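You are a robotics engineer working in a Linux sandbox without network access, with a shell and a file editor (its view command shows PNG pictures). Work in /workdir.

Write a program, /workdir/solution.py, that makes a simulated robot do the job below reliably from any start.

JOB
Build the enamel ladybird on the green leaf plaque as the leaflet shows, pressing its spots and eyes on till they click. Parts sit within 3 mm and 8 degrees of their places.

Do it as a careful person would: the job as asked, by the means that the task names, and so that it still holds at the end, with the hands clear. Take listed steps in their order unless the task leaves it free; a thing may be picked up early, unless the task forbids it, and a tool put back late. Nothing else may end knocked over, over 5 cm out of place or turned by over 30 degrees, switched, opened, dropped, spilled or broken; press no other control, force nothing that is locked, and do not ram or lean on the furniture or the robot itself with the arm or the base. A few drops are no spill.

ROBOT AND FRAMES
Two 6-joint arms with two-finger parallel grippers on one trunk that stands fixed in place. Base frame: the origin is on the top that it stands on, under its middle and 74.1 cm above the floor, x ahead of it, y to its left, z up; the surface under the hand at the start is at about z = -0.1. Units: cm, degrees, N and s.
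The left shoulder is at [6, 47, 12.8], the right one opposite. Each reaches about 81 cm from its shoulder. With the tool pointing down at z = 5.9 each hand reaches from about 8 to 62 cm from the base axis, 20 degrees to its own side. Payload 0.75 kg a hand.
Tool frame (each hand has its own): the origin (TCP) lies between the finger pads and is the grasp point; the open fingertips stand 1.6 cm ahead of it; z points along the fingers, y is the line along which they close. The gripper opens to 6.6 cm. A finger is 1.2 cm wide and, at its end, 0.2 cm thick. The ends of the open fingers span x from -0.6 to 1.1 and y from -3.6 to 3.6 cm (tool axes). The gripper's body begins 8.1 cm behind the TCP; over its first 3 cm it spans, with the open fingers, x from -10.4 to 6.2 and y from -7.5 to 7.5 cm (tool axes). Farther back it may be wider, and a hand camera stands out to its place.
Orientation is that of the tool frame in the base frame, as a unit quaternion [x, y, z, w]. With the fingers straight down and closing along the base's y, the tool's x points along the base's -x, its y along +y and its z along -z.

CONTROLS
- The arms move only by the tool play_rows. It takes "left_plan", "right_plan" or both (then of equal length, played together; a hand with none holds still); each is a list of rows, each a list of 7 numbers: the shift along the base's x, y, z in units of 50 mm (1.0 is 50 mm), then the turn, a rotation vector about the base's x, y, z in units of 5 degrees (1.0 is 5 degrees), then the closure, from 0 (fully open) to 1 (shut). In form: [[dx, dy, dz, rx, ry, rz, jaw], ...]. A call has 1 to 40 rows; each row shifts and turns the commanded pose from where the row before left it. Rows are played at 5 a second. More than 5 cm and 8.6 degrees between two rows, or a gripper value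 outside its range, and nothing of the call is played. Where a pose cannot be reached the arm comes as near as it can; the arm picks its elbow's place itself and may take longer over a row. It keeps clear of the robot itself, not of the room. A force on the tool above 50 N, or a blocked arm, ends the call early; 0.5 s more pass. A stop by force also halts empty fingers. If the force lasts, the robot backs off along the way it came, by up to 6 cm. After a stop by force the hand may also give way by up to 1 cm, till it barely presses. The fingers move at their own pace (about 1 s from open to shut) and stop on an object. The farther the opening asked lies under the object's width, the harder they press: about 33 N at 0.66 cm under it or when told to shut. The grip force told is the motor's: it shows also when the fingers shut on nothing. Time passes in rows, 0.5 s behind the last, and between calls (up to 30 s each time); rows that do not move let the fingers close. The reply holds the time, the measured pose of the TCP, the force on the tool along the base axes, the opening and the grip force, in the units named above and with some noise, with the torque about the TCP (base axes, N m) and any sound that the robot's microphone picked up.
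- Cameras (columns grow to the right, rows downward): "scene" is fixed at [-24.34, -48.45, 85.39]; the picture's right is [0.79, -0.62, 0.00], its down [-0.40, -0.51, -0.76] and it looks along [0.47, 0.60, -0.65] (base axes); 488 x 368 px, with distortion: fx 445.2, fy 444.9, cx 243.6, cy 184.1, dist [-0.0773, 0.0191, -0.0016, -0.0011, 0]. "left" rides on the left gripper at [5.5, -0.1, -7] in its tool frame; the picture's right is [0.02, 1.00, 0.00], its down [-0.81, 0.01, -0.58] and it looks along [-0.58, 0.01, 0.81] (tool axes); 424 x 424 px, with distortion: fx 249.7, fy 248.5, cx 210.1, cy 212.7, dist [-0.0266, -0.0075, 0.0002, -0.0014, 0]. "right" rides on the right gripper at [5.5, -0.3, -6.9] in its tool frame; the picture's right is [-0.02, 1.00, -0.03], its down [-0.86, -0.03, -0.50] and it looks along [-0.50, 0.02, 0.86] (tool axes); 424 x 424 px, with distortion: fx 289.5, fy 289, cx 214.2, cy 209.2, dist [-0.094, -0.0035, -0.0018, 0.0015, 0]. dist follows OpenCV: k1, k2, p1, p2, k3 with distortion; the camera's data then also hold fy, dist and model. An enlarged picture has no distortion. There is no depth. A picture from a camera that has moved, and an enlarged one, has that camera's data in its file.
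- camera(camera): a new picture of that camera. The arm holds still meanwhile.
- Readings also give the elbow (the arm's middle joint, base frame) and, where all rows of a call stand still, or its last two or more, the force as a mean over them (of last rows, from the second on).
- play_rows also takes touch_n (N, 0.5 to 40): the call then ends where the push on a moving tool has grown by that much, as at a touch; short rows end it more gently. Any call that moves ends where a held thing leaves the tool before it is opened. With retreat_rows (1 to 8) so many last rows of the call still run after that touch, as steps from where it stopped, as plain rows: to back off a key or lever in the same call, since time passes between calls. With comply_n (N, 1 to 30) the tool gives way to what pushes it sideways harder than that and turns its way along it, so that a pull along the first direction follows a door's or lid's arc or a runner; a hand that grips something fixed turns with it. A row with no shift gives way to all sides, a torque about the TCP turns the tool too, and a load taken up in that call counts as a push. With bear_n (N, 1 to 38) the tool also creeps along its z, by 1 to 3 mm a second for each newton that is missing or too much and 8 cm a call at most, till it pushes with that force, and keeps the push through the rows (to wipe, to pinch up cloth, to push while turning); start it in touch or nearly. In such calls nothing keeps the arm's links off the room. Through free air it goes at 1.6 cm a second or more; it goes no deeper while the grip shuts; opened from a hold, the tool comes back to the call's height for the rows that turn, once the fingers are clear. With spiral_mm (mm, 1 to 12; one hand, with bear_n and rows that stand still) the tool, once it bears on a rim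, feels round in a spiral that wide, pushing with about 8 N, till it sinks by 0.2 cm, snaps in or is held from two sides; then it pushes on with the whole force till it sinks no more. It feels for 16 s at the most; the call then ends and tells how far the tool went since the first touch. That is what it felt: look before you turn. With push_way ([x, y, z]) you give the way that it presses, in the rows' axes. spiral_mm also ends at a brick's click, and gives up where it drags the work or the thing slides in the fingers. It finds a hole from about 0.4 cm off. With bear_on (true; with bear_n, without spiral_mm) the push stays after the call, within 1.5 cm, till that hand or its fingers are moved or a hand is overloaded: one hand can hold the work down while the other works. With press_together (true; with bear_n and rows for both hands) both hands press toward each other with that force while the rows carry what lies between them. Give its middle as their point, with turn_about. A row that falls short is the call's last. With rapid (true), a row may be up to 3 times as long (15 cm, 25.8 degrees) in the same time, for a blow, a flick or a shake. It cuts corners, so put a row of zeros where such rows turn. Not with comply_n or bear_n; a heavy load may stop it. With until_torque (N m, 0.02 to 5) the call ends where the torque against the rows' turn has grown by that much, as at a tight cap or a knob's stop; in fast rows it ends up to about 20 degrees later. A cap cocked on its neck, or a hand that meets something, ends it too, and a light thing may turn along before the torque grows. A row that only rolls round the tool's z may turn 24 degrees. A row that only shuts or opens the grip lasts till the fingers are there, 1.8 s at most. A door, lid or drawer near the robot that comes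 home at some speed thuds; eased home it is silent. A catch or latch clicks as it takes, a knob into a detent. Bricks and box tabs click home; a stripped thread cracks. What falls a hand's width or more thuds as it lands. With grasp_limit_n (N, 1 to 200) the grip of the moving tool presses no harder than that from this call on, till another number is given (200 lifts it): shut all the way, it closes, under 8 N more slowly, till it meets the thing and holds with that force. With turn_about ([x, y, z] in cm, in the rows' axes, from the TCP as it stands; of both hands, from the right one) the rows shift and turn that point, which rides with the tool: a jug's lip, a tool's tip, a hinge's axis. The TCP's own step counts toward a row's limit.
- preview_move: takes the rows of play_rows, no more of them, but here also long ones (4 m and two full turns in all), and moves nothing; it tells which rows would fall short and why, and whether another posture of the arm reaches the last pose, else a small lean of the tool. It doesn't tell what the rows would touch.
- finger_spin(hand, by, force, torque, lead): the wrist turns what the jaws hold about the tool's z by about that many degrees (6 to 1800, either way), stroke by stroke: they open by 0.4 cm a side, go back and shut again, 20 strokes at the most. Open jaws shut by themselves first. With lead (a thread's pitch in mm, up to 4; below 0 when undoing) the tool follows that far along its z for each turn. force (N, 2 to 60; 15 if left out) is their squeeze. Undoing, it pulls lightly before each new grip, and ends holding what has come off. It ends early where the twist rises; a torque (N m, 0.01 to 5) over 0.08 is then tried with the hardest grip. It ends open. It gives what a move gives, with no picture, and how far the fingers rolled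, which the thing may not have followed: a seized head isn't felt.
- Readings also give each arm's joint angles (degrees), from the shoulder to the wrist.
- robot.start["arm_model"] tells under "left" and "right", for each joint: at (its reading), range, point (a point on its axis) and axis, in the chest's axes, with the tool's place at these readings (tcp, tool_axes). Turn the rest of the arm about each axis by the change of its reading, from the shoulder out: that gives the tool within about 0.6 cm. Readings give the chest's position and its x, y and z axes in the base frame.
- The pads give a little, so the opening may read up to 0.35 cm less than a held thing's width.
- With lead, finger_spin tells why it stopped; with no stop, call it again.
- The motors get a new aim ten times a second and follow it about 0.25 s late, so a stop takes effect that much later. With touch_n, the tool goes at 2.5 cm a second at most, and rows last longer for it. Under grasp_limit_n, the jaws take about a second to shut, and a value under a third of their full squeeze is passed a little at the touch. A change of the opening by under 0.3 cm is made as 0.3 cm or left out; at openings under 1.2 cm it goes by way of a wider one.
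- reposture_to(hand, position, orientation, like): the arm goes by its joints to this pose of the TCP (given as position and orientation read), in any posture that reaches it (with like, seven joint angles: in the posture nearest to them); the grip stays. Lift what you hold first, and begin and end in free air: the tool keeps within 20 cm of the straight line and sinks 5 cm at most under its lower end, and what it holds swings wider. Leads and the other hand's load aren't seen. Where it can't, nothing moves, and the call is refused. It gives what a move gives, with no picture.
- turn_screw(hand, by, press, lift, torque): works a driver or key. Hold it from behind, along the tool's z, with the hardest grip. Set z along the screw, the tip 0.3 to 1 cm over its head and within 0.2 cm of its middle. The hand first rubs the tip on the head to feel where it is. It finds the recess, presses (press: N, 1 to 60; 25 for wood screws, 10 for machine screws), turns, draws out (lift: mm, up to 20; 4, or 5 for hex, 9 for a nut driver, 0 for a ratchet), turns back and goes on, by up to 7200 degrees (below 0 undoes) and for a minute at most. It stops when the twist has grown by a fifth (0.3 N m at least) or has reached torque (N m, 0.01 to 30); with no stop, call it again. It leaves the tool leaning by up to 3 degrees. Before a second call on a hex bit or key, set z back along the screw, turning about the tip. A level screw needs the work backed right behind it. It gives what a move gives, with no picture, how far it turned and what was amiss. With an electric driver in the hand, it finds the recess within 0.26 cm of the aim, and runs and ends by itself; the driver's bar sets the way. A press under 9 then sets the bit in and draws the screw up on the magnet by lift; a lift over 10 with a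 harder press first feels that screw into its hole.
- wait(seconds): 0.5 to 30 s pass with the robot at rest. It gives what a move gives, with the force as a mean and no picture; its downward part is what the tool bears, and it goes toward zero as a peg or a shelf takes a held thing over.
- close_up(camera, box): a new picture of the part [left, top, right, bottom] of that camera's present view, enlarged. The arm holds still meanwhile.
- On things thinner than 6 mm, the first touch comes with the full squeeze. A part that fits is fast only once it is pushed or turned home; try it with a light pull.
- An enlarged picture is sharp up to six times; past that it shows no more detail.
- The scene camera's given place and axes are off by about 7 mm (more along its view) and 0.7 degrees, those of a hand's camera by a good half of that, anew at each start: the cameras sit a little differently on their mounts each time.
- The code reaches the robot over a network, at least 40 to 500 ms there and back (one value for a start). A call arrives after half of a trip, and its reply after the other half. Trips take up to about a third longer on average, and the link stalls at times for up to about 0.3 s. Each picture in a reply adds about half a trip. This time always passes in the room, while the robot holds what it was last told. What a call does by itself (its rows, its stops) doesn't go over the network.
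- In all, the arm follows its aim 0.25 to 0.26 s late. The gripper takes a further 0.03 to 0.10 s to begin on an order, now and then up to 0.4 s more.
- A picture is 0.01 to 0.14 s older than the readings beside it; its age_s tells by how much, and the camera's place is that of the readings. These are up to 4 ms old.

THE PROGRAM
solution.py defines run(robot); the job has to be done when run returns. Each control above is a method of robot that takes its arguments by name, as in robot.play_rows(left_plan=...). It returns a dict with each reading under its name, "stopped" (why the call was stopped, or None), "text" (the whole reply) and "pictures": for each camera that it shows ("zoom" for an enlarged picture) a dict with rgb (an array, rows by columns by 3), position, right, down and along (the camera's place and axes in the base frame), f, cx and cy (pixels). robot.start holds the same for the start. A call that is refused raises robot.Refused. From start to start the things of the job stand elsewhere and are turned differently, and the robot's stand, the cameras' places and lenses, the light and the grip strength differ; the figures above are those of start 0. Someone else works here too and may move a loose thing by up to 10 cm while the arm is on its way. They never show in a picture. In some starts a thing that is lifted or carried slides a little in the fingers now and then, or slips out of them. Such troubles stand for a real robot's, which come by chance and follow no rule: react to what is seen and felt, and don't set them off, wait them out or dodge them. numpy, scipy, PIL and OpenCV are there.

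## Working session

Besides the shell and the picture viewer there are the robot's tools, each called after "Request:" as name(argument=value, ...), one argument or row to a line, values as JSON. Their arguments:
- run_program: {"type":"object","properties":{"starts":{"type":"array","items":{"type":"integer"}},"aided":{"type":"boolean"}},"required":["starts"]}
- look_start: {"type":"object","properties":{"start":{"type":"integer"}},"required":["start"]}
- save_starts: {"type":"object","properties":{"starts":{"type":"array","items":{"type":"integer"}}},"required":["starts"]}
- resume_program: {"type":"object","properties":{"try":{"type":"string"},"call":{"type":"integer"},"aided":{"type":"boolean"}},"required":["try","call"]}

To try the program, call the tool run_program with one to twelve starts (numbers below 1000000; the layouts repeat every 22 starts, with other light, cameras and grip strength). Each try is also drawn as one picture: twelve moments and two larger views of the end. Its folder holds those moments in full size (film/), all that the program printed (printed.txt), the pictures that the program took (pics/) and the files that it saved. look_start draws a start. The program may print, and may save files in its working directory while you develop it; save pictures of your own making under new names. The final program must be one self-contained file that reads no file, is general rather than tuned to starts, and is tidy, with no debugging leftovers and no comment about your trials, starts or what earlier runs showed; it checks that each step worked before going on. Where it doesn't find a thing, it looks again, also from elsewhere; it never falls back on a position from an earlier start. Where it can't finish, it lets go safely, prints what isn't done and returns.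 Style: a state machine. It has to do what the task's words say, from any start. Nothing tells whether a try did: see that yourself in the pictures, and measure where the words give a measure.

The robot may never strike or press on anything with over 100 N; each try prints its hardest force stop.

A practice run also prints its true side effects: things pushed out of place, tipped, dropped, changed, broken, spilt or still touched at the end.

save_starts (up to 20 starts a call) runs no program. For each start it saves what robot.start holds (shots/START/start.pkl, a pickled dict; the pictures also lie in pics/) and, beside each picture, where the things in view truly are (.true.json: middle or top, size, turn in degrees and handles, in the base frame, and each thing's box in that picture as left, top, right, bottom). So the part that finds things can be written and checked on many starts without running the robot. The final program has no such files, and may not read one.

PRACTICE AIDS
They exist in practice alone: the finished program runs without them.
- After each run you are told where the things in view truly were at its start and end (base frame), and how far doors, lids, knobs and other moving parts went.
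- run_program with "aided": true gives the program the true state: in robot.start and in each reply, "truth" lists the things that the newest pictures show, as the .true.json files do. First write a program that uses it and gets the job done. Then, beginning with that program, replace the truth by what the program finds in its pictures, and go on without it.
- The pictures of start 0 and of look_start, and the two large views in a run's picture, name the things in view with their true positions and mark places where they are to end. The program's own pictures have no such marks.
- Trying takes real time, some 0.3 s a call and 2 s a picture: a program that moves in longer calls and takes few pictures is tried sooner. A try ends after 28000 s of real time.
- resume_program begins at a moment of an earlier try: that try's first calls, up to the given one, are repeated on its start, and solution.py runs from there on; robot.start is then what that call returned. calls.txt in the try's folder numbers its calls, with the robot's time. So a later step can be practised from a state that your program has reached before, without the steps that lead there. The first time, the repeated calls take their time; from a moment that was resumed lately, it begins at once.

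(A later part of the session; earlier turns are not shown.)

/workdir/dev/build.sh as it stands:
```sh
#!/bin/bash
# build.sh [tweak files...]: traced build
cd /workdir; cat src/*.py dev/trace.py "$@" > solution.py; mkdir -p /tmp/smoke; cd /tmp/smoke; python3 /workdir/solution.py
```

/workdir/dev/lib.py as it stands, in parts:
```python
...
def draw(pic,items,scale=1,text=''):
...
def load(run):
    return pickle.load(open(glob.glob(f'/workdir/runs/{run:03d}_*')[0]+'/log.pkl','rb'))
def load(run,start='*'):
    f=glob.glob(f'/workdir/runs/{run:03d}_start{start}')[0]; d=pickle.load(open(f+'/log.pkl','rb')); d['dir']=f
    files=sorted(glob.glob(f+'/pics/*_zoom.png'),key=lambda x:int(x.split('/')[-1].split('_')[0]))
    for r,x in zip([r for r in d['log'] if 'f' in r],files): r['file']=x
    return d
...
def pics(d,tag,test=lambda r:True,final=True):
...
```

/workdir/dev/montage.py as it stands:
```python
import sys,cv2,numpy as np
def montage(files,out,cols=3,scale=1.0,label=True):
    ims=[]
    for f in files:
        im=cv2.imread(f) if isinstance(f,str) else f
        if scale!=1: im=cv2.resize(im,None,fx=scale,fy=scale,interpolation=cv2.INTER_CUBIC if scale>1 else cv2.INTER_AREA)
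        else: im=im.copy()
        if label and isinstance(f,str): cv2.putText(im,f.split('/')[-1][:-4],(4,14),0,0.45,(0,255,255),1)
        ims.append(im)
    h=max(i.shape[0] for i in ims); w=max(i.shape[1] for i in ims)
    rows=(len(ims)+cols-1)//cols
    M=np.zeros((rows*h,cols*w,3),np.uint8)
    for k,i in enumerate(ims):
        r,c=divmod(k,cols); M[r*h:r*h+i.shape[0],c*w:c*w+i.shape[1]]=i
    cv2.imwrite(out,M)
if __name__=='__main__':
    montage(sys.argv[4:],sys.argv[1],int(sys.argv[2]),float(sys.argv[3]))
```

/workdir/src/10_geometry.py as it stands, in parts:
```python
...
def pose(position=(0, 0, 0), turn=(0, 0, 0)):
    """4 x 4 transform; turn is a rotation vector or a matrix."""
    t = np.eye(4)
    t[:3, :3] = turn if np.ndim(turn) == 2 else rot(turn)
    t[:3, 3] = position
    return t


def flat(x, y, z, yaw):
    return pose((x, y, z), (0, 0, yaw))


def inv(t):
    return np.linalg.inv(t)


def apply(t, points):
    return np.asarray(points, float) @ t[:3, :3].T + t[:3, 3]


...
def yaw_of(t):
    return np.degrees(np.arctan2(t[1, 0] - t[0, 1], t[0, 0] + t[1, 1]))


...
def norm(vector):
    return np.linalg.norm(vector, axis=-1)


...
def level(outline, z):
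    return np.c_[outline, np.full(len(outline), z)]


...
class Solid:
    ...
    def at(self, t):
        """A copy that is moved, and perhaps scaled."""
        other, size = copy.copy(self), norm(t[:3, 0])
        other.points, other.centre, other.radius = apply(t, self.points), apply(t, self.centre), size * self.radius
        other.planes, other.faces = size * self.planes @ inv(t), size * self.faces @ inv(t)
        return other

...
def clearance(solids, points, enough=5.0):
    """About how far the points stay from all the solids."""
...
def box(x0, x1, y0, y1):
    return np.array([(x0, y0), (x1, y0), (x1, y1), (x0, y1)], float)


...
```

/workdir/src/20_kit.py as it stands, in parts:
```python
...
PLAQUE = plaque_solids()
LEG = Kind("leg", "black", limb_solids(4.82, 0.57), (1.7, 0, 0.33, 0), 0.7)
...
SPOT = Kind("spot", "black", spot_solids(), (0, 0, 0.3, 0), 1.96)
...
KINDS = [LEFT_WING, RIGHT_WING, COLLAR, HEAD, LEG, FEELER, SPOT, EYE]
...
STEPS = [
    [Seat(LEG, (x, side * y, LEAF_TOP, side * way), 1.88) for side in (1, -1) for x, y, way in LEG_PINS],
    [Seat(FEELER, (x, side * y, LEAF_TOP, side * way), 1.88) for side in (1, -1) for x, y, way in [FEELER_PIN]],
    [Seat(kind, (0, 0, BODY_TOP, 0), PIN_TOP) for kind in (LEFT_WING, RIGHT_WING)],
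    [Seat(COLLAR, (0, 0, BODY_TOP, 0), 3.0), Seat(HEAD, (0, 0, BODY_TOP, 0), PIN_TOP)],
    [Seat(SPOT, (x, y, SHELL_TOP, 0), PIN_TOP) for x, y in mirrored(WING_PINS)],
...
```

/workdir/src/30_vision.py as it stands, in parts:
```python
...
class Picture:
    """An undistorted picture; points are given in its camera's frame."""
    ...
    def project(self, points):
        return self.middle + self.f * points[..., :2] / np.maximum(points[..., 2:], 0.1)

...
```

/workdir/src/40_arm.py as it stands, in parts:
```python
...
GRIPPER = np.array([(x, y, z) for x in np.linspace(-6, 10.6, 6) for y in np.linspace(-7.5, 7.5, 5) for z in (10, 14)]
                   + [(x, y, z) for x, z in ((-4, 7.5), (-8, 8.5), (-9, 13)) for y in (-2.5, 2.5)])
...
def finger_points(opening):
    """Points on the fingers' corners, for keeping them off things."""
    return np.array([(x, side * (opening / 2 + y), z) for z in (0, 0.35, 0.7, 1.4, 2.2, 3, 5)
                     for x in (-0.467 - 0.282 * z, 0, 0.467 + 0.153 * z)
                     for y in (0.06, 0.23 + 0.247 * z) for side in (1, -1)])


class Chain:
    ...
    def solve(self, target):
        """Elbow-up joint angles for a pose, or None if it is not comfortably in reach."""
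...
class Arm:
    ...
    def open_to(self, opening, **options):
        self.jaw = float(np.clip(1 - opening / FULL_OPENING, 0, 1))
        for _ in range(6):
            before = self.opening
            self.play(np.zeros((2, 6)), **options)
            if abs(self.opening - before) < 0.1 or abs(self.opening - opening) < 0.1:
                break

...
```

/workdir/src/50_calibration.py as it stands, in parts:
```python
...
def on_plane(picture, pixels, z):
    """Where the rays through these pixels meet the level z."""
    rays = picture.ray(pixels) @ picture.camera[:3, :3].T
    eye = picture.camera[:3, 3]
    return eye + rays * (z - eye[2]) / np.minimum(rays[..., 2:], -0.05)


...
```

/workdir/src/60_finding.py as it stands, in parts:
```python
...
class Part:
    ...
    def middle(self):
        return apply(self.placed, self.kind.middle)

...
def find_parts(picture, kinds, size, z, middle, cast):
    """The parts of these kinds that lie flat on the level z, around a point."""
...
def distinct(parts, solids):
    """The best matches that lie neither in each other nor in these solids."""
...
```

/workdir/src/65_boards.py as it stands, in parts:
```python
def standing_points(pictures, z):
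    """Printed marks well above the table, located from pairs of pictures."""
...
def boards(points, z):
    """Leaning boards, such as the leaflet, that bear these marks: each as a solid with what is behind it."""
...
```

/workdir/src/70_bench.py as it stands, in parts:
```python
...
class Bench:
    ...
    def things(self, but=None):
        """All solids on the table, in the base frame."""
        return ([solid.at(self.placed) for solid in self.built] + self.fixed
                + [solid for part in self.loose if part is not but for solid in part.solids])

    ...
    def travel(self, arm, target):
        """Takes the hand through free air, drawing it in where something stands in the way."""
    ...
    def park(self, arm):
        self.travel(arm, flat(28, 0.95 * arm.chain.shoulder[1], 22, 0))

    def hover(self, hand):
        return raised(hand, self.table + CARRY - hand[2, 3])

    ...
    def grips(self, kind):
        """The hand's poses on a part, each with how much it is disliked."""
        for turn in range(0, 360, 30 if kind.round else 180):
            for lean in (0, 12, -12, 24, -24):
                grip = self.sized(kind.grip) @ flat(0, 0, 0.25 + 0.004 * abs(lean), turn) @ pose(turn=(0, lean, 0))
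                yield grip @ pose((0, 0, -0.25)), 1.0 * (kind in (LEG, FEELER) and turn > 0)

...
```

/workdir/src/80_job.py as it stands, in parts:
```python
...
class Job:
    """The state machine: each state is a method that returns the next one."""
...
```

Request:
run_program(
  starts=[100,101,102,103,104,105,106,107],
  aided=true,
)

```text
start 100: the program ran to its end; ended at 1118 s after 619 calls; force stops 0; side effects: none; picture: runs/015_start100/film.png
truly, at the start (base frame, cm): leaf plaque middle [33.1, 20.4, 1.0], turned -93.0 degrees; ladybird leg middle [40.0, 51.2, -0.3], turned 12.0 degrees; ladybird leg middle [31.6, 46.6, -0.3], turned 4.0 degrees; ladybird leg middle [29.8, 40.4, -0.3], turned 15.0 degrees; ladybird leg middle [55.4, 37.9, -0.3], turned 17.0 degrees; ladybird leg middle [44.9, 46.7, -0.3], turned 14.0 degrees; ladybird leg middle [41.4, 39.6, -0.3], turned -16.0 degrees; ladybird feeler middle [28.5, 34.6, -0.3], turned -12.0 degrees; ladybird feeler middle [43.5, 33.4, -0.3], turned -14.0 degrees; right wing case middle [18.2, -14.9, -0.3], turned -122.0 degrees; left wing case middle [21.4, 0.5, -0.3], turned -110.0 degrees; ladybird collar middle [35.0, -6.5, -0.3], turned -82.0 degrees; ladybird head middle [33.6, -16.5, -0.3], turned -66.0 degrees; ladybird spot middle [33.6, 53.2, -0.1], turned 107.0 degrees; ladybird spot middle [55.7, -15.5, -0.1], turned 136.0 degrees; ladybird spot middle [14.9, 33.3, -0.1], turned 78.0 degrees
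truly, at the end (base frame, cm): leaf plaque middle [33.1, 20.4, 1.0], turned -93.0 degrees; ladybird leg middle [35.0, 26.4, 0.6], turned 59.0 degrees; ladybird leg middle [30.1, 13.8, 0.6], turned -93.0 degrees; ladybird leg middle [30.9, 27.3, 0.6], turned 87.0 degrees; ladybird leg middle [55.4, 37.9, -0.3], turned 17.0 degrees; ladybird leg middle [26.4, 26.4, 0.6], turned 117.0 degrees; ladybird leg middle [34.3, 14.2, 0.6], turned -65.0 degrees; ladybird feeler middle [28.5, 34.6, -0.3], turned -12.0 degrees; ladybird feeler middle [43.5, 33.4, -0.3], turned -14.0 degrees; right wing case middle [18.2, -14.9, -0.3], turned -122.0 degrees; left wing case middle [21.4, 0.5, -0.3], turned -110.0 degrees; ladybird collar middle [35.0, -6.5, -0.3], turned -82.0 degrees; ladybird head middle [33.6, -16.5, -0.3], turned -66.0 degrees; ladybird spot middle [33.6, 53.2, -0.1], turned 107.0 degrees; ladybird spot middle [55.7, -15.5, -0.1], turned 136.0 degrees; ladybird spot middle [14.9, 33.3, -0.1], turned 78.0 degrees
169 slipped 1; 222 slipped 1; 285 slipped 1; 519 search 5; 552 search 5; 585 search 5; 617 search 5; Not done: leg, feeler, feeler, left wing case, right wing case, collar, head, spot, spot, spot, spot, spot, spot, eye, eye
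587s real

start 101: the program ran to its end; ended at 1972 s after 1591 calls; force stops 0; side effects: none; picture: runs/015_start101/film.png
truly, at the start (base frame, cm): leaf plaque middle [33.6, 16.1, 1.7], turned -67.0 degrees; ladybird leg middle [42.9, 48.8, 0.4], turned -23.0 degrees; ladybird leg middle [34.6, 40.5, 0.4], turned 11.0 degrees; ladybird leg middle [39.2, 35.6, 0.4], turned -1.0 degrees; ladybird leg middle [47.4, 28.3, 0.4], turned -177.0 degrees; ladybird leg middle [54.1, 38.8, 0.4], turned -17.0 degrees; ladybird leg middle [48.0, 32.7, 0.4], turned -12.0 degrees; ladybird feeler middle [39.6, 31.8, 0.4], turned 0.0 degrees; ladybird feeler middle [49.6, 48.4, 0.4], turned 150.0 degrees; right wing case middle [33.0, -17.9, 0.4], turned -52.0 degrees; left wing case middle [32.3, -4.6, 0.4], turned -69.0 degrees; ladybird collar middle [44.3, -18.5, 0.4], turned -89.0 degrees; ladybird head middle [41.7, -8.6, 0.4], turned -93.0 degrees; ladybird spot middle [18.5, 36.0, 0.6], turned 141.0 degrees; ladybird spot middle [17.1, 30.2, 0.6], turned 127.0 degrees; ladybird spot middle [26.9, 40.6, 0.6], turned 112.0 degrees
truly, at the end (base frame, cm): leaf plaque middle [33.6, 16.1, 1.7], turned -67.0 degrees; ladybird leg middle [32.6, 22.3, 1.3], turned 86.0 degrees; ladybird leg middle [28.6, 21.3, 1.3], turned 113.0 degrees; ladybird leg middle [25.1, 18.6, 1.3], turned 143.0 degrees; ladybird leg middle [37.3, 11.2, 1.3], turned -39.0 degrees; ladybird leg middle [29.3, 8.4, 1.3], turned -98.0 degrees; ladybird leg middle [33.8, 9.0, 1.3], turned -68.0 degrees; ladybird feeler middle [40.8, 21.6, 1.3], turned 52.0 degrees; ladybird feeler middle [42.6, 17.3, 1.3], turned -5.0 degrees; right wing case middle [31.4, 12.2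, 2.4], turned -67.0 degrees; left wing case middle [29.2, 17.3, 2.4], turned -67.0 degrees; ladybird collar middle [36.4, 17.4, 2.4], turned -67.0 degrees; ladybird head middle [39.2, 18.5, 2.4], turned -67.0 degrees; ladybird spot middle [27.6, 11.9, 3.6], turned 105.0 degrees; ladybird spot middle [32.5, 17.7, 3.6], turned 90.0 degrees; ladybird spot middle [29.1, 16.8, 3.6], turned 75.0 degrees
156 relocate 1; 1433s real

start 102: the program ran to its end; ended at 2121 s after 1500 calls; force stops 0; side effects: none; picture: runs/015_start102/film.png
truly, at the start (base frame, cm): leaf plaque middle [33.9, 13.6, 1.7], turned -94.0 degrees; ladybird leg middle [28.8, 48.0, 0.3], turned 19.0 degrees; ladybird leg middle [29.3, 42.8, 0.3], turned -13.0 degrees; ladybird leg middle [28.3, 37.0, 0.3], turned 8.0 degrees; ladybird leg middle [44.0, 49.7, 0.3], turned -15.0 degrees; ladybird leg middle [37.3, 47.4, 0.3], turned -14.0 degrees; ladybird leg middle [37.3, 42.4, 0.3], turned -12.0 degrees; ladybird feeler middle [31.6, 31.4, 0.3], turned -2.0 degrees; ladybird feeler middle [48.0, 31.1, 0.3], turned -49.0 degrees; right wing case middle [34.6, -16.2, 0.4], turned -53.0 degrees; left wing case middle [27.3, -2.2, 0.4], turned -96.0 degrees; ladybird collar middle [43.0, -9.5, 0.4], turned -88.0 degrees; ladybird head middle [37.2, -5.4, 0.4], turned -82.0 degrees; ladybird spot middle [12.4, 33.2, 0.5], turned 54.0 degrees; ladybird spot middle [21.6, 33.6, 0.5], turned 132.0 degrees; ladybird spot middle [15.6, 30.0, 0.5], turned 147.0 degrees
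truly, at the end (base frame, cm): leaf plaque middle [33.9, 13.6, 1.7], turned -94.0 degrees; ladybird leg middle [31.7, 20.6, 1.2], turned 87.0 degrees; ladybird leg middle [35.8, 19.6, 1.2], turned 59.0 degrees; ladybird leg middle [27.2, 19.7, 1.2], turned 116.0 degrees; ladybird leg middle [30.8, 7.0, 1.2], turned -93.0 degrees; ladybird leg middle [35.0, 7.4, 1.2], turned -67.0 degrees; ladybird leg middle [26.5, 8.5, 1.2], turned -125.0 degrees; ladybird feeler middle [43.0, 15.4, 1.2], turned 24.0 degrees; ladybird feeler middle [42.6, 10.7, 1.2], turned -33.0 degrees; right wing case middle [30.0, 11.1, 2.4], turned -94.0 degrees; left wing case middle [30.4, 16.8, 2.4], turned -94.0 degrees; ladybird collar middle [37.0, 13.5, 2.4], turned -94.0 degrees; ladybird head middle [40.0, 13.2, 2.4], turned -95.0 degrees; ladybird spot middle [26.7, 15.8, 3.6], turned 20.0 degrees; ladybird spot middle [33.6, 15.6, 3.6], turned 99.0 degrees; ladybird spot middle [30.1, 16.3, 3.6], turned 81.0 degrees
1650s real

start 103: the program ran to its end; ended at 1820 s after 1374 calls; force stops 0; side effects: none; picture: runs/015_start103/film.png
truly, at the start (base frame, cm): leaf plaque middle [36.1, 10.6, 1.8], turned -90.0 degrees; ladybird leg middle [36.8, 46.2, 0.4], turned -6.0 degrees; ladybird leg middle [35.0, 42.4, 0.4], turned 18.0 degrees; ladybird leg middle [35.3, 33.8, 0.4], turned -36.0 degrees; ladybird leg middle [37.9, 27.7, 0.4], turned 21.0 degrees; ladybird leg middle [52.1, 36.0, 0.4], turned -22.0 degrees; ladybird leg middle [49.8, 32.6, 0.4], turned -1.0 degrees; ladybird feeler middle [56.8, 41.4, 0.4], turned -6.0 degrees; ladybird feeler middle [48.7, 26.5, 0.4], turned 0.0 degrees; right wing case middle [26.0, -17.3, 0.4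], turned -93.0 degrees; left wing case middle [30.9, -7.3, 0.4], turned -115.0 degrees; ladybird collar middle [43.2, -9.4, 0.4], turned -100.0 degrees; ladybird head middle [37.2, -17.8, 0.4], turned -103.0 degrees; ladybird spot middle [16.6, 36.9, 0.6], turned 67.0 degrees; ladybird spot middle [27.9, 42.6, 0.6], turned 70.0 degrees; ladybird spot middle [20.5, 35.7, 0.6], turned 90.0 degrees
truly, at the end (base frame, cm): leaf plaque middle [36.1, 10.6, 1.8], turned -90.0 degrees; ladybird leg middle [33.3, 17.8, 1.3], turned 91.0 degrees; ladybird leg middle [37.7, 4.2, 1.3], turned -62.0 degrees; ladybird leg middle [37.7, 17.1, 1.3], turned 63.0 degrees; ladybird leg middle [28.6, 16.6, 1.3], turned 121.0 degrees; ladybird leg middle [28.7, 4.7, 1.3], turned -120.0 degrees; ladybird leg middle [33.3, 3.5, 1.3], turned -90.0 degrees; ladybird feeler middle [45.5, 8.2, 1.3], turned -28.0 degrees; ladybird feeler middle [45.5, 13.2, 1.3], turned 28.0 degrees; right wing case middle [32.3, 7.6, 2.5], turned -90.0 degrees; left wing case middle [32.3, 13.6, 2.5], turned -90.0 degrees; ladybird collar middle [39.5, 10.6, 2.5], turned -90.0 degrees; ladybird head middle [42.6, 10.6, 2.5], turned -89.0 degrees; ladybird spot middle [16.6, 36.9, 0.6], turned 67.0 degrees; ladybird spot middle [35.7, 12.6, 3.9], turned 41.0 degrees; ladybird spot middle [32.0, 8.1, 3.9], turned -1.0 degrees
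1224 search 16; 1281 search 17; 1314 search 17; 1347 search 17; 1372 search 17; Not done: spot, eye, eye
1379s real

start 104: the program ran to its end; ended at 807 s after 466 calls; force stops 0; side effects: none; picture: runs/015_start104/film.png
truly, at the start (base frame, cm): leaf plaque middle [35.3, 21.0, 1.3], turned -101.0 degrees; ladybird leg middle [40.7, 56.0, -0.1], turned -7.0 degrees; ladybird leg middle [37.9, 48.1, -0.1], turned -30.0 degrees; ladybird leg middle [35.8, 43.4, -0.1], turned 10.0 degrees; ladybird leg middle [56.3, 45.7, -0.1], turned -36.0 degrees; ladybird leg middle [48.5, 46.7, -0.1], turned -5.0 degrees; ladybird leg middle [57.7, 39.0, -0.1], turned 3.0 degrees; ladybird feeler middle [35.7, 37.3, -0.1], turned -1.0 degrees; ladybird feeler middle [44.3, 36.3, -0.1], turned -10.0 degrees; right wing case middle [18.2, 5.7, 0.0], turned 84.0 degrees; left wing case middle [24.4, -6.9, 0.0], turned 73.0 degrees; ladybird collar middle [33.3, 2.1, 0.0], turned -108.0 degrees; ladybird head middle [35.6, -8.8, 0.0], turned -71.0 degrees; ladybird spot middle [22.5, 48.4, 0.1], turned 87.0 degrees; ladybird spot middle [51.7, -8.7, 0.1], turned 58.0 degrees; ladybird spot middle [27.9, 44.3, 0.1], turned 98.0 degrees
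truly, at the end (base frame, cm): leaf plaque middle [35.3, 21.0, 1.3], turned -101.0 degrees; ladybird leg middle [29.3, 28.3, 0.9], turned 109.0 degrees; ladybird leg middle [38.1, 26.9, 0.9], turned 50.0 degrees; ladybird leg middle [34.1, 28.4, 0.9], turned 78.0 degrees; ladybird leg middle [31.3, 14.6, 0.9], turned -101.0 degrees; ladybird leg middle [35.5, 14.5, 0.9], turned -73.0 degrees; ladybird leg middle [57.7, 39.0, -0.1], turned 3.0 degrees; ladybird feeler middle [35.7, 37.3, -0.1], turned -1.0 degrees; ladybird feeler middle [44.3, 36.3, -0.1], turned -10.0 degrees; right wing case middle [18.2, 5.7, 0.0], turned 84.0 degrees; left wing case middle [24.4, -6.9, 0.0], turned 73.0 degrees; ladybird collar middle [33.3, 2.1, 0.0], turned -108.0 degrees; ladybird head middle [35.6, -8.8, 0.0], turned -71.0 degrees; ladybird spot middle [22.5, 48.4, 0.1], turned 87.0 degrees; ladybird spot middle [51.7, -8.7, 0.1], turned 58.0 degrees; ladybird spot middle [27.9, 44.3, 0.1], turned 98.0 degrees
366 search 5; 399 search 5; 432 search 5; 464 search 5; Not done: leg, feeler, feeler, left wing case, right wing case, collar, head, spot, spot, spot, spot, spot, spot, eye, eye
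432s real

start 105: the program ran to its end; ended at 2067 s after 1681 calls; force stops 0; side effects: none; picture: runs/015_start105/film.png
truly, at the start (base frame, cm): leaf plaque middle [37.6, 13.1, 1.4], turned -86.0 degrees; ladybird leg middle [35.8, 45.9, 0.0], turned -14.0 degrees; ladybird leg middle [33.5, 38.8, 0.0], turned 0.0 degrees; ladybird leg middle [32.1, 33.2, 0.0], turned -14.0 degrees; ladybird leg middle [45.9, 41.8, 0.0], turned 30.0 degrees; ladybird leg middle [47.9, 27.1, 0.0], turned -13.0 degrees; ladybird leg middle [35.2, 28.6, 0.0], turned -14.0 degrees; ladybird feeler middle [41.3, 34.3, 0.0], turned -20.0 degrees; ladybird feeler middle [52.7, 36.5, 0.0], turned 0.0 degrees; right wing case middle [17.6, -16.9, 0.0], turned -85.0 degrees; left wing case middle [30.3, -5.4, 0.0], turned -86.0 degrees; ladybird collar middle [41.9, -12.3, 0.0], turned -143.0 degrees; ladybird head middle [34.3, -21.1, 0.0], turned -77.0 degrees; ladybird spot middle [20.6, 45.1, 0.2], turned 76.0 degrees; ladybird spot middle [19.8, 32.6, 0.2], turned 65.0 degrees; ladybird spot middle [26.6, 36.2, 0.2], turned 47.0 degrees
truly, at the end (base frame, cm): leaf plaque middle [37.7, 13.1, 1.4], turned -86.0 degrees; ladybird leg middle [39.6, 6.8, 0.9], turned -58.0 degrees; ladybird leg middle [38.7, 19.5, 0.9], turned 66.0 degrees; ladybird leg middle [34.4, 20.0, 0.9], turned 94.0 degrees; ladybird leg middle [29.9, 18.5, 0.9], turned 124.0 degrees; ladybird leg middle [30.7, 6.7, 0.9], turned -116.0 degrees; ladybird leg middle [35.3, 5.8, 0.9], turned -87.0 degrees; ladybird feeler middle [46.8, 16.1, 0.9], turned 31.0 degrees; ladybird feeler middle [47.0, 11.2, 0.9], turned -24.0 degrees; right wing case middle [34.1, 9.8,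 2.1], turned -86.0 degrees; left wing case middle [33.7, 15.8, 2.1], turned -87.0 degrees; ladybird collar middle [40.9, 13.3, 2.1], turned -86.0 degrees; ladybird head middle [44.1, 13.4, 2.1], turned -86.0 degrees; ladybird spot middle [37.4, 11.0, 3.4], turned 48.0 degrees; ladybird spot middle [33.4, 15.3, 3.4], turned 38.0 degrees; ladybird spot middle [37.1, 15.0, 3.4], turned 20.0 degrees
135 slipped 0; 240 slipped 1; 300 slipped 1; 434 relocate 3; 1519s real

start 106: the program ran to its end; ended at 811 s after 482 calls; force stops 0; side effects: none; picture: runs/015_start106/film.png
truly, at the start (base frame, cm): leaf plaque middle [39.1, 12.2, 1.2], turned -74.0 degrees; ladybird leg middle [39.0, 47.3, -0.1], turned 29.0 degrees; ladybird leg middle [58.6, 35.2, -0.1], turned -156.0 degrees; ladybird leg middle [38.0, 28.5, -0.1], turned -10.0 degrees; ladybird leg middle [46.8, 28.4, -0.1], turned 164.0 degrees; ladybird leg middle [52.2, 41.4, -0.1], turned -37.0 degrees; ladybird leg middle [47.8, 33.7, -0.1], turned -11.0 degrees; ladybird feeler middle [36.0, 37.4, -0.1], turned -2.0 degrees; ladybird feeler middle [40.2, 40.4, -0.1], turned -4.0 degrees; right wing case middle [24.7, -19.9, 0.0], turned -97.0 degrees; left wing case middle [25.5, -3.1, 0.0], turned -61.0 degrees; ladybird collar middle [33.5, -10.6, 0.0], turned -125.0 degrees; ladybird head middle [34.2, -19.0, 0.0], turned -97.0 degrees; ladybird spot middle [24.2, 40.1, 0.1], turned 49.0 degrees; ladybird spot middle [28.5, 37.1, 0.1], turned 67.0 degrees; ladybird spot middle [60.3, -14.0, 0.1], turned 62.0 degrees
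truly, at the end (base frame, cm): leaf plaque middle [39.1, 12.2, 1.2], turned -74.0 degrees; ladybird leg middle [31.3, 15.6, 0.8], turned 136.0 degrees; ladybird leg middle [58.6, 35.2, -0.1], turned -156.0 degrees; ladybird leg middle [34.9, 17.6, 0.8], turned 107.0 degrees; ladybird leg middle [38.5, 5.5, 0.8], turned -74.0 degrees; ladybird leg middle [42.0, 7.2, 0.8], turned -45.0 degrees; ladybird leg middle [38.8, 18.2, 0.8], turned 79.0 degrees; ladybird feeler middle [36.0, 37.4, -0.1], turned -2.0 degrees; ladybird feeler middle [40.2, 40.4, -0.1], turned -4.0 degrees; right wing case middle [24.7, -19.9, 0.0], turned -97.0 degrees; left wing case middle [25.5, -3.1, 0.0], turned -61.0 degrees; ladybird collar middle [33.5, -10.6, 0.0], turned -125.0 degrees; ladybird head middle [34.2, -19.0, 0.0], turned -97.0 degrees; ladybird spot middle [56.2, -25.5, 0.1], turned 65.0 degrees; ladybird spot middle [24.2, 40.1, 0.1], turned 49.0 degrees; ladybird spot middle [28.5, 37.1, 0.1], turned 67.0 degrees
385 search 5; 416 search 5; 448 search 5; 480 search 5; Not done: leg, feeler, feeler, left wing case, right wing case, collar, head, spot, spot, spot, spot, spot, spot, eye, eye
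436s real

start 107: the program ran to its end; ended at 1433 s after 971 calls; force stops 0; side effects: none; picture: runs/015_start107/film.png
truly, at the start (base frame, cm): leaf plaque middle [35.3, 9.9, 1.3], turned -106.0 degrees; ladybird leg middle [37.0, 44.1, -0.1], turned -39.0 degrees; ladybird leg middle [37.3, 37.9, -0.1], turned 2.0 degrees; ladybird leg middle [22.6, 26.2, -0.1], turned 16.0 degrees; ladybird leg middle [55.7, 39.4, -0.1], turned -27.0 degrees; ladybird leg middle [52.4, 35.3, -0.1], turned 7.0 degrees; ladybird leg middle [44.0, 31.8, -0.1], turned -13.0 degrees; ladybird feeler middle [35.8, 28.3, -0.1], turned -37.0 degrees; ladybird feeler middle [45.3, 27.5, -0.1], turned 13.0 degrees; right wing case middle [22.7, -8.8, 0.0], turned -110.0 degrees; left wing case middle [29.3, -18.8, 0.0], turned -127.0 degrees; ladybird collar middle [33.6, -10.7, 0.0], turned -101.0 degrees; ladybird head middle [40.6, -23.3, 0.0], turned -123.0 degrees; ladybird spot middle [26.6, 44.5, 0.1], turned 69.0 degrees; ladybird spot middle [47.8, -23.1, 0.1], turned 91.0 degrees; ladybird spot middle [27.5, 23.8, 0.1], turned 74.0 degrees
truly, at the end (base frame, cm): leaf plaque middle [35.3, 9.8, 1.3], turned -106.0 degrees; ladybird leg middle [30.2, 17.0, 0.8], turned 106.0 degrees; ladybird leg middle [34.7, 16.9, 0.8], turned 74.0 degrees; ladybird leg middle [35.1, 3.7, 0.8], turned -78.0 degrees; ladybird leg middle [31.1, 4.2, 0.8], turned -106.0 degrees; ladybird leg middle [27.3, 6.4, 0.8], turned -137.0 degrees; ladybird leg middle [38.4, 15.2, 0.8], turned 46.0 degrees; ladybird feeler middle [43.0, 5.2, 0.8], turned -44.0 degrees; ladybird feeler middle [44.3, 9.7, 0.8], turned 12.0 degrees; right wing case middle [31.2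, 8.2, 1.9], turned -106.0 degrees; left wing case middle [32.7, 13.5, 1.9], turned -106.0 degrees; ladybird collar middle [38.3, 9.0, 1.9], turned -106.0 degrees; ladybird head middle [34.6, -12.6, 0.0], turned -118.0 degrees; ladybird spot middle [26.6, 44.5, 0.1], turned 69.0 degrees; ladybird spot middle [47.8, -23.1, 0.1], turned 91.0 degrees; ladybird spot middle [27.5, 23.8, 0.1], turned 74.0 degrees
STOP 743 stopped in row 5 (right hand): the held thing left the tool; the commanded pose is now the measured one
743 slipped 10; 743 lost 10; STOP 859 stopped in row 9 (right hand): the held thing left the tool; the commanded pose is now the measured one
860 lost 11; 873 search 11; 905 search 11; 937 search 11; 969 search 11; Not done: head, spot, spot, spot, spot, spot, spot, eye, eye
840s real
```

```bash
cd /workdir; for s in 100 104 106 103; do echo == $s; grep -A1 -E "^\[.* (search)" runs/015_start$s/trace.txt | sed -n 2p | tr ',' '\n' | tr '\n' ',' | grep -o -E "'(leg|spot) [^']*'" | tr '\n' ' '; echo; done; echo; awk '/^\[7[2-9][0-9]\]|^\[8/{p=1} p' runs/015_start107/trace.txt | cut -c1-200 | sed -n '1,20p;52,72p'
```

```text
== 100
'leg 55,38 1.71' 'spot 41,-10 1.95' 'spot 55,-15 1.94' 'spot 12,28 1.94' 'spot 39,-5 1.93' 'spot 33,53 1.85' 'spot 14,33 1.80' 'spot 34,66 1.48' 
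== 104
'spot 40,-14 1.96' 'spot 41,-4 1.95' 'spot 23,48 1.95' 'spot 14,29 1.94' 'spot 30,-15 1.94' 'spot 51,-9 1.94' 'spot 28,44 1.93' 'spot 21,39 1.68' 
== 106
'leg 59,35 1.73' 'spot 39,-9 1.93' 'spot 28,37 1.93' 'spot 56,-26 1.90' 'spot 46,-11 1.90' 'spot 60,-14 1.84' 'spot 24,40 1.83' 
== 103
'spot 20,36 1.67' 

[743] 607s slipped (10, 'collar')
[743] 607s lost (10, 'collar')
[748] 611s choose (10, 'collar')
   right [32.03 -9.86 -0.07] yaw 66 grip 90 lean -0 [10.99 -0.36]
[748] 611s pick (10, 'collar')
  #752 _sight_loose sup 0.98/170 x [0.09 0.06 0.   0.19]
  #755 _sight_loose sup 0.94/191 x [-0.01 -0.01  0.   -0.02]
  lower gate 1.00: 20@210 15@156 24@117 10@111 5@105 16@100 4@96 2@80 6@70 6@60 4@45 5@26 5@3 turned [ 0.03 -0.04 -0.13] stretch 47
  #769 _sight_loose sup 0.93/197 x [-0.    0.01  0.   -0.02]
  jaws 0.00 -> 1.74 [-0.03 -0.   -0.03 -0.04  0.07  0.09]
  #774 fitted sup 0.93/174 x [ 0.01 -0.01  0.04 -0.01 -0.16 -0.  ]
  #774 fitted sup 0.89/172 x [ 0.01 -0.01  0.07 -0.2   0.29 -0.01]
[773] 626s lay_aside (10, 'collar')
  lower gate -1.00: 39@163 16@120 4@66 6@31 5@30 17@29 19@29 18@28 18@28 20@27 20@27 turned [ 2.45 -0.45  0.31] stretch 48
[790] 640s choose (10, 'collar')
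   left [14.   -0.03 -0.07] yaw -84 grip -90 lean -0 None
[790] 640s pick (10, 'collar')
  #795 _sight_loose sup 0.96/225 x [-0.03 -0.02  0.02 -0.45]
  #798 _sight_loose sup 0.93/241 x [-0.02  0.02  0.05 -0.01]
  lower gate 1.00: 29@202 9@152 15@120 20@92 6@68 3@60 22@57 11@54 10@54 15@34 8@16 7@-0 turned [ 0.46  0.12 -0.65] stretch 49
[873] 717s search (11, 'head')
   1 ['collar 32,-10 1.85', 'eye 22,33 1.89', 'eye 45,-15 1.78', 'head 35,-13 1.74', 'head 34,-13 1.61', 'spot 48,-23 1.94', 'spot 40,-8 1.94', 'spot 48,-7 1.79', 'spot 27,45 1.74', 'spot 27,24 1.70',
[905] 757s choose (11, 'head')
[905] 758s search (11, 'head')
   1 ['collar 32,-10 1.85', 'eye 22,33 1.89', 'eye 45,-15 1.78', 'head 34,-13 1.82', 'head 34,-13 1.61', 'spot 48,-23 1.94', 'spot 40,-8 1.94', 'spot 48,-7 1.79', 'spot 27,45 1.74', 'spot 27,24 1.70',
[937] 796s choose (11, 'head')
[937] 796s search (11, 'head')
   1 ['collar 32,-10 1.85', 'eye 22,33 1.89', 'eye 45,-15 1.78', 'head 34,-13 1.82', 'head 34,-13 1.61', 'spot 48,-23 1.94', 'spot 40,-8 1.94', 'spot 48,-7 1.79', 'spot 27,45 1.74', 'spot 27,24 1.70',
[969] 837s choose (11, 'head')
[969] 837s search (11, 'head')
   1 ['collar 32,-10 1.85', 'eye 22,33 1.89', 'eye 45,-15 1.78', 'head 34,-13 1.82', 'head 34,-13 1.61', 'spot 48,-23 1.94', 'spot 40,-8 1.94', 'spot 48,-7 1.79', 'spot 27,45 1.74', 'spot 27,24 1.70',
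[969] 837s finish (11, 'head')
```

```bash
cd /workdir && awk '/^\[12[0-9]\]|^\[13/{p=1} p' runs/015_start100/trace.txt | cut -c1-220 | grep -v _sight_loose | sed -n '1,50p'
```

```text
[122] 149s fit (0, 'leg')
  #126 fitted sup 0.92/118 x [ 0.02 -0.   -0.02  0.04 -0.54 -0.01]
  #126 fitted sup 0.91/117 x [ 0.02  0.   -0.01  0.27 -1.41 -0.  ]
  #127 _sight_plaque sup 0.79/354 x [-0.03 -0.04  0.    0.06]
  #130 fitted sup 0.93/119 x [ 0.02 -0.   -0.01 -0.06 -0.35  0.02]
  #130 fitted sup 0.85/102 x [  0.14   0.03   0.31   0.39 -18.99  -0.02]
  #131 _sight_plaque sup 0.84/295 x [ 0.05 -0.01  0.01 -0.25]
  lower gate 0.85: 11@184 17@133 24@102 21@81 5@78 10@72 2@62 3@63 2@52 3@46 4@39 3@30 3@18 8@1 turned [0.28 0.46 0.47] stretch 36
[144] 174s release (0, 'leg')
  jaws 1.41 -> 1.4 [ 0.07 -0.05  0.01 -0.13 -0.18  0.  ]
[147] 177s check (0, 'leg')
  #150 _sight_plaque sup 0.87/523 x [-0.02  0.01  0.01  0.25]
  #151 check sup 0.88/180 x [-0.04 -0.02  0.1   0.24  1.54  0.41]
[150] 179s choose (1, 'leg')
   left [31.21 46.73 -0.4 ] yaw 4 grip 0 lean -0 None
[150] 179s pick (1, 'leg')
  lower gate 1.00: 11@173 5@102 8@84 2@50 2@33 2@5 turned [-0.04 -0.06 -0.14] stretch 26
  jaws 0.00 -> 0.59 [-0.03  0.04 -0.11  0.07 -0.1  -0.04]
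  #168 fitted sup 0.92/122 x [ 0.05 -0.   -0.01  0.1  -0.46  0.03]
  #168 fitted sup 0.93/120 x [ 0.05 -0.   -0.01  0.28 -0.93  0.01]
[167] 194s fit (1, 'leg')
  #170 fitted sup 0.92/122 x [ 0.05 -0.   -0.01  0.06 -0.45  0.02]
  #170 fitted sup 0.90/110 x [  0.16   0.02   0.23   0.48 -16.02  -0.04]
[169] 198s slipped (1, 'leg')
[169] 198s lay_aside (1, 'leg')
  lower gate -1.00: 25@194 23@132 6@79 38@49 40@47 40@45 42@43 42@42 43@38 43@26 35@25 32@17 30@15 18@10 6@12 5@11 6@10 8@10 7@9 6@9 7@6 8@1 turned [-4.81 -0.56 -0.63] stretch 35
[197] 223s choose (1, 'leg')
   left [29.35 40.39 -0.4 ] yaw 14 grip 0 lean -0 None
[197] 223s pick (1, 'leg')
  lower gate 1.00: 25@188 8@136 9@106 22@75 6@55 21@53 2@42 4@33 3@19 3@-4 turned [ 0.01  0.02 -0.42] stretch 26
  jaws 0.00 -> 0.59 [-0.    0.04 -0.08  0.04  0.11 -0.03]
  #221 fitted sup 0.87/123 x [ 0.01 -0.01 -0.01  0.03  0.88 -0.02]
  #221 fitted sup 0.90/123 x [ 0.02 -0.   -0.11  0.33  2.72 -0.03]
[220] 240s fit (1, 'leg')
  #223 fitted sup 0.84/122 x [ 0.02 -0.01 -0.01 -0.08  0.81  0.01]
  #223 fitted sup 0.81/106 x [  0.17   0.03   0.3    0.56 -19.41  -0.04]
[222] 243s slipped (1, 'leg')
[222] 243s lay_aside (1, 'leg')
  lower gate -1.00: 29@211 36@140 15@96 46@86 29@66 30@64 31@64 30@62 31@55 33@42 33@32 32@25 32@16 8@17 7@12 7@12 7@12 7@11 7@12 7@10 7@10 7@11 turned [-5.45 -1.19 -1.11] stretch 38
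[251] 267s choose (1, 'leg')
   left [18.06 10.   -0.39] yaw 57 grip 0 lean -0 None
[251] 267s pick (1, 'leg')
[256] 271s choose (1, 'leg')
   left [17.38 10.5  -0.39] yaw 57 grip 0 lean -0 None
[256] 271s pick (1, 'leg')
  lower gate 1.00: 7@185 6@145 30@100 13@98 3@103 2@103 20@101 10@90 5@88 4@72 2@67 1@49 15@48 2@36 5@28 8@16 12@-1 turned [0.05 0.07 0.25] stretch 39
  jaws 0.00 -> 0.59 [ 0.01  0.01 -0.04 -0.11  0.06  0.08]
  #286 fitted sup 0.90/126 x [ 0.02 -0.01 -0.    0.06 -0.07  0.04]
  #286 fitted sup 0.90/110 x [  0.12   0.01   0.31   1.18 -16.61  -0.06]
[285] 287s slipped (1, 'leg')
```

```bash
cd /workdir && cat >> dev/lib.py <<'E'
class Dummy:
    Refused=RuntimeError
    def __init__(s,d):
        s.start=dict(d['start']); s.start['pictures']={k:dict(v,rgb=np.zeros((8,8,3),np.uint8)) for k,v in s.start['pictures'].items()}
ALL=[s for st in STEPS for s in st]
def rebuild(d,n=1e9):
    """Job with its bench as after the survey (and scans up to call n)."""
    job=Job(Dummy(d)); b=job.bench; r=[r for r in d['log'] if r['n']<=n][-1]
    b.table,b.size,b.plaque=r['table'],r['size'],r['plaque']; b.seated=[ALL[i] for i in r['seated']]; job.todo=[s for s in ALL if s not in b.seated]
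    for a in b.arms: a.mount=[r for r in d['log'] if r['cam']==a.side][-1]['mount']
    b.fixed+=boards(standing_points(pics(d,'survey'),b.table),b.table)
    for p in pics(d,'view',lambda r:r['state']=='survey'):
        mid=on_plane(p,np.array([212.,212]),b.table); b.casts[p.side]=p.rec['cast']
        b.loose=distinct(b.loose+find_parts(p,KINDS,b.size,b.table,mid,p.rec['cast']),[s.at(b.placed) for s in PLAQUE]+b.fixed)
    return job
E
cat > dev/t5.py <<'E'
from lib import *
ims=[]
for st,xy in ((100,(55.4,37.9)),(104,(57.7,39)),(106,(58.6,35.2)),(103,(16.6,36.9))):
    d=load(15,st); job=rebuild(d); b=job.bench
    P=pics(d,'view',lambda r:r['state']=='survey'); W=np.r_[xy,b.table]
    p=min(P,key=lambda p:norm(p.project(apply(inv(p.camera),W))-212))
    near=[q for q in b.loose if norm(q.middle[:2]-xy)<1.5]
    raw=[q for q in find_parts(p,[LEG,SPOT],b.size,b.table,W,p.rec['cast']) if norm(q.middle[:2]-xy)<1.5]
    print(st,[(q.kind.name,q.score) for q in near],[(q.kind.name,q.score) for q in raw],b.fixed[-1].points[:4,:2].ravel())
    ims.append(draw(p,[(b.fixed[2:4]+b.fixed[6:],inv(p.camera))]+[(q.kind.solids,inv(p.camera)@q.placed) for q in near],text=str(st)))
    for q in near:
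        b.loose=[q]
        for g,_ in b.grips(q.kind):
            h=q.pose@g; print('  ',round(yaw_of(h)),round(-np.degrees(np.arcsin(g[2,0]))),b.left.chain.solve(h) is not None,b.left.chain.solve(b.hover(h)) is not None,round(clearance(b.fixed,apply(h,GRIPPER)),1),round(clearance(b.things(q),apply(h,finger_points(2.1))),2))
cv2.imwrite('view/m.png',np.vstack([np.hstack(ims[:2]),np.hstack(ims[2:])]))
E
python3 dev/t5.py
```

```text
100 [('leg', np.float64(1.6080717993717566))] [('leg', np.float64(1.7730525098149739))] [ 43.384 -49.553  60.945 -51.03   62.318 -34.708  44.757 -33.231]
   16 0 True True -3.8 -0.93
   16 12 True True -3.4 -1.02
   16 -12 True True -3.5 -0.88
   16 24 True False -3.7 -0.96
   16 -24 True True -1.0 -0.79
   -164 0 True True -3.0 -0.96
   -164 12 True True -0.8 -0.86
   -164 -12 True True -3.6 -0.89
   -164 24 True True 0.8 -0.77
   -164 -24 True True -4.2 -0.96
104 [] [('leg', np.float64(1.7229245066642762))] [ 39.445 -45.668  57.557 -49.     60.39  -33.597  42.279 -30.265]
106 [('leg', np.float64(1.7470714994839258))] [('leg', np.float64(1.7325109481811523))] [ 47.718 -56.751  66.808 -59.087  69.152 -39.927  50.063 -37.591]
   -156 0 True True -2.2 -0.18
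   -156 12 True True -2.5 -0.42
   -156 -12 True False -2.4 -0.28
   -156 24 True True -0.4 -0.28
   -156 -24 False False -3.0 0.2
   24 0 True True -2.7 -0.35
   24 12 False False -2.3 -0.07
   24 -12 True True -2.2 -0.25
   24 24 False False -2.5 -0.08
   24 -24 True True -1.9 -0.4
103 [] [('spot', np.float64(1.6989670418343454))] [ 48.784 -54.666  67.79  -55.47   68.443 -40.007  49.438 -39.204]
```

View /workdir/view/m.png

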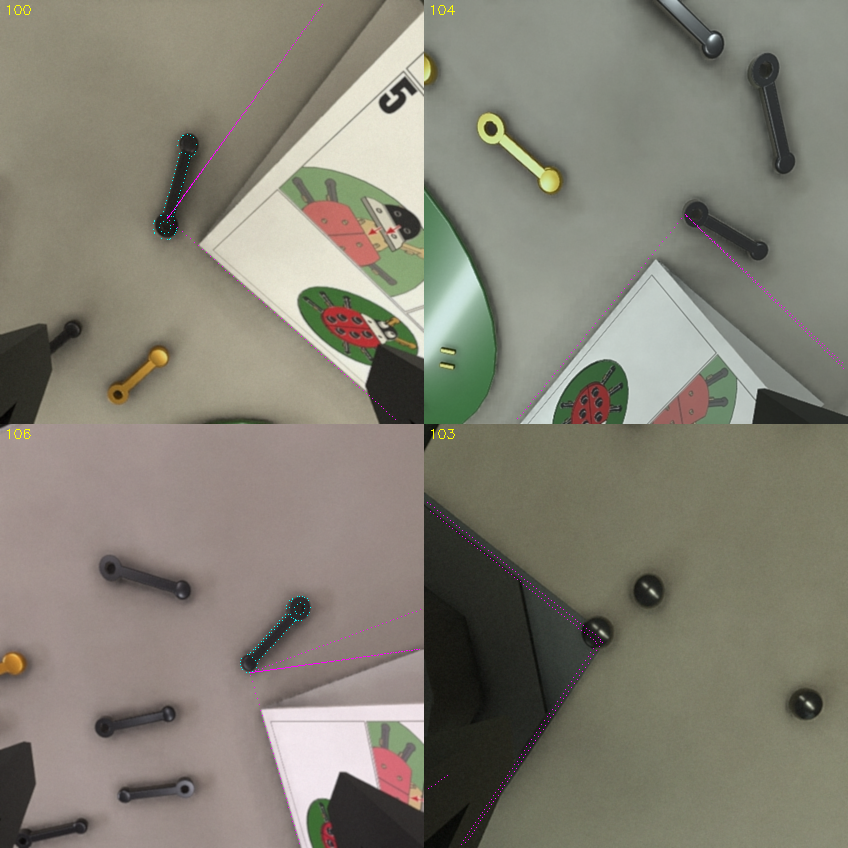

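```bash
cd /workdir && cat > dev/tw.py <<'E'
def prepare(job):
    b=job.bench; L,R=b.left,b.right; out=[]
    for a in b.arms: b.park(a)
    for yaw in (60,-30,-120,15):
        b.travel(L,flat(22,12,14,yaw)); L.open_to(2.1)
        d=job.robot.start['pictures']['scene']; C=pose(d['position'],np.column_stack([d['right'],d['down'],d['along']]))
        c=apply(inv(C),apply(L.hand,[0,0,13])); u=c[:2]/c[2]*d['f']+[d['cx'],d['cy']]
        z=job.robot.close_up(camera='scene',box=[float(v) for v in (*(u-75),*(u+75))])['pictures']['zoom']; out.append((z,L.hand))
    pickle.dump(out,open('grip.pkl','wb'))
Job.prepare=prepare
E
dev/build.sh dev/tw.py
```

```text
(no output)
```

Request:
run_program(
  starts=[1],
  aided=true,
)

```text
start 1: the program ran to its end; ended at 36 s after 14 calls; force stops 0; side effects: none; picture: runs/016_start1/film.png
truly, at the start (base frame, cm): leaf plaque middle [36.3, 17.1, 1.1], turned -95.0 degrees; ladybird leg middle [39.1, 54.2, -0.3], turned -9.0 degrees; ladybird leg middle [34.6, 48.6, -0.3], turned -3.0 degrees; ladybird leg middle [39.8, 40.0, -0.3], turned -5.0 degrees; ladybird leg middle [51.8, 48.6, -0.3], turned 19.0 degrees; ladybird leg middle [45.5, 46.7, -0.3], turned -41.0 degrees; ladybird leg middle [47.6, 41.0, -0.3], turned -6.0 degrees; ladybird feeler middle [39.4, 33.8, -0.3], turned 21.0 degrees; ladybird feeler middle [49.4, 35.2, -0.3], turned -16.0 degrees; right wing case middle [30.3, -3.1, -0.3], turned 95.0 degrees; left wing case middle [29.4, -13.5, -0.3], turned 88.0 degrees; ladybird collar middle [42.3, -5.3, -0.3], turned -64.0 degrees; ladybird head middle [40.8, -16.1, -0.3], turned -65.0 degrees; ladybird spot middle [23.9, 54.6, -0.1], turned 68.0 degrees; ladybird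 spot middle [25.6, 46.1, -0.1], turned 54.0 degrees; ladybird spot middle [49.8, -13.5, -0.1], turned 99.0 degrees
truly, at the end (base frame, cm): leaf plaque middle [36.3, 17.1, 1.1], turned -95.0 degrees; ladybird leg middle [39.1, 54.2, -0.3], turned -9.0 degrees; ladybird leg middle [34.6, 48.6, -0.3], turned -3.0 degrees; ladybird leg middle [39.8, 40.0, -0.3], turned -5.0 degrees; ladybird leg middle [51.8, 48.6, -0.3], turned 19.0 degrees; ladybird leg middle [45.5, 46.7, -0.3], turned -41.0 degrees; ladybird leg middle [47.6, 41.0, -0.3], turned -6.0 degrees; ladybird feeler middle [39.4, 33.8, -0.3], turned 21.0 degrees; ladybird feeler middle [49.4, 35.2, -0.3], turned -16.0 degrees; right wing case middle [30.3, -3.1, -0.3], turned 95.0 degrees; left wing case middle [29.4, -13.5, -0.3], turned 88.0 degrees; ladybird collar middle [42.3, -5.3, -0.3], turned -64.0 degrees; ladybird head middle [40.8, -16.1, -0.3], turned -65.0 degrees; ladybird spot middle [23.9, 54.6, -0.1], turned 68.0 degrees; ladybird spot middle [25.6, 46.1, -0.1], turned 54.0 degrees; ladybird spot middle [49.8, -13.5, -0.1], turned 99.0 degrees
17s real
```

```bash
cd /workdir && cat > dev/t6.py <<'E'
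from lib import *
ims=[]
for z,H in pickle.load(open('runs/016_start1/grip.pkl','rb')):
    p=Picture(z); T=inv(p.told)@H
    im=(255*(p.rgb[:,:,::-1]/255.)**.55).astype(np.uint8).copy()
    def line(a,b,c):
        u=p.project(apply(T,np.array([a,b],float))).astype(int); cv2.line(im,tuple(map(int,u[0])),tuple(map(int,u[1])),c,1)
    for zz in (10,):
        B=level(box(-6,10.6,-7.5,7.5),zz)
        for i in range(4): line(B[i],B[(i+1)%4],(255,0,255))
    line((0,0,0),(0,0,10),(0,255,255)); line((0,0,10),(10.6,0,10),(0,0,255)); line((0,-7.5,10),(0,7.5,10),(0,255,0))
    ims.append(im); print(im.shape)
cv2.imwrite('view/m.png',np.vstack([np.hstack(ims[:2]),np.hstack(ims[2:])]))
E
python3 dev/t6.py
```

```text
(372, 488, 3)
(372, 488, 3)
(372, 488, 3)
(372, 488, 3)
```

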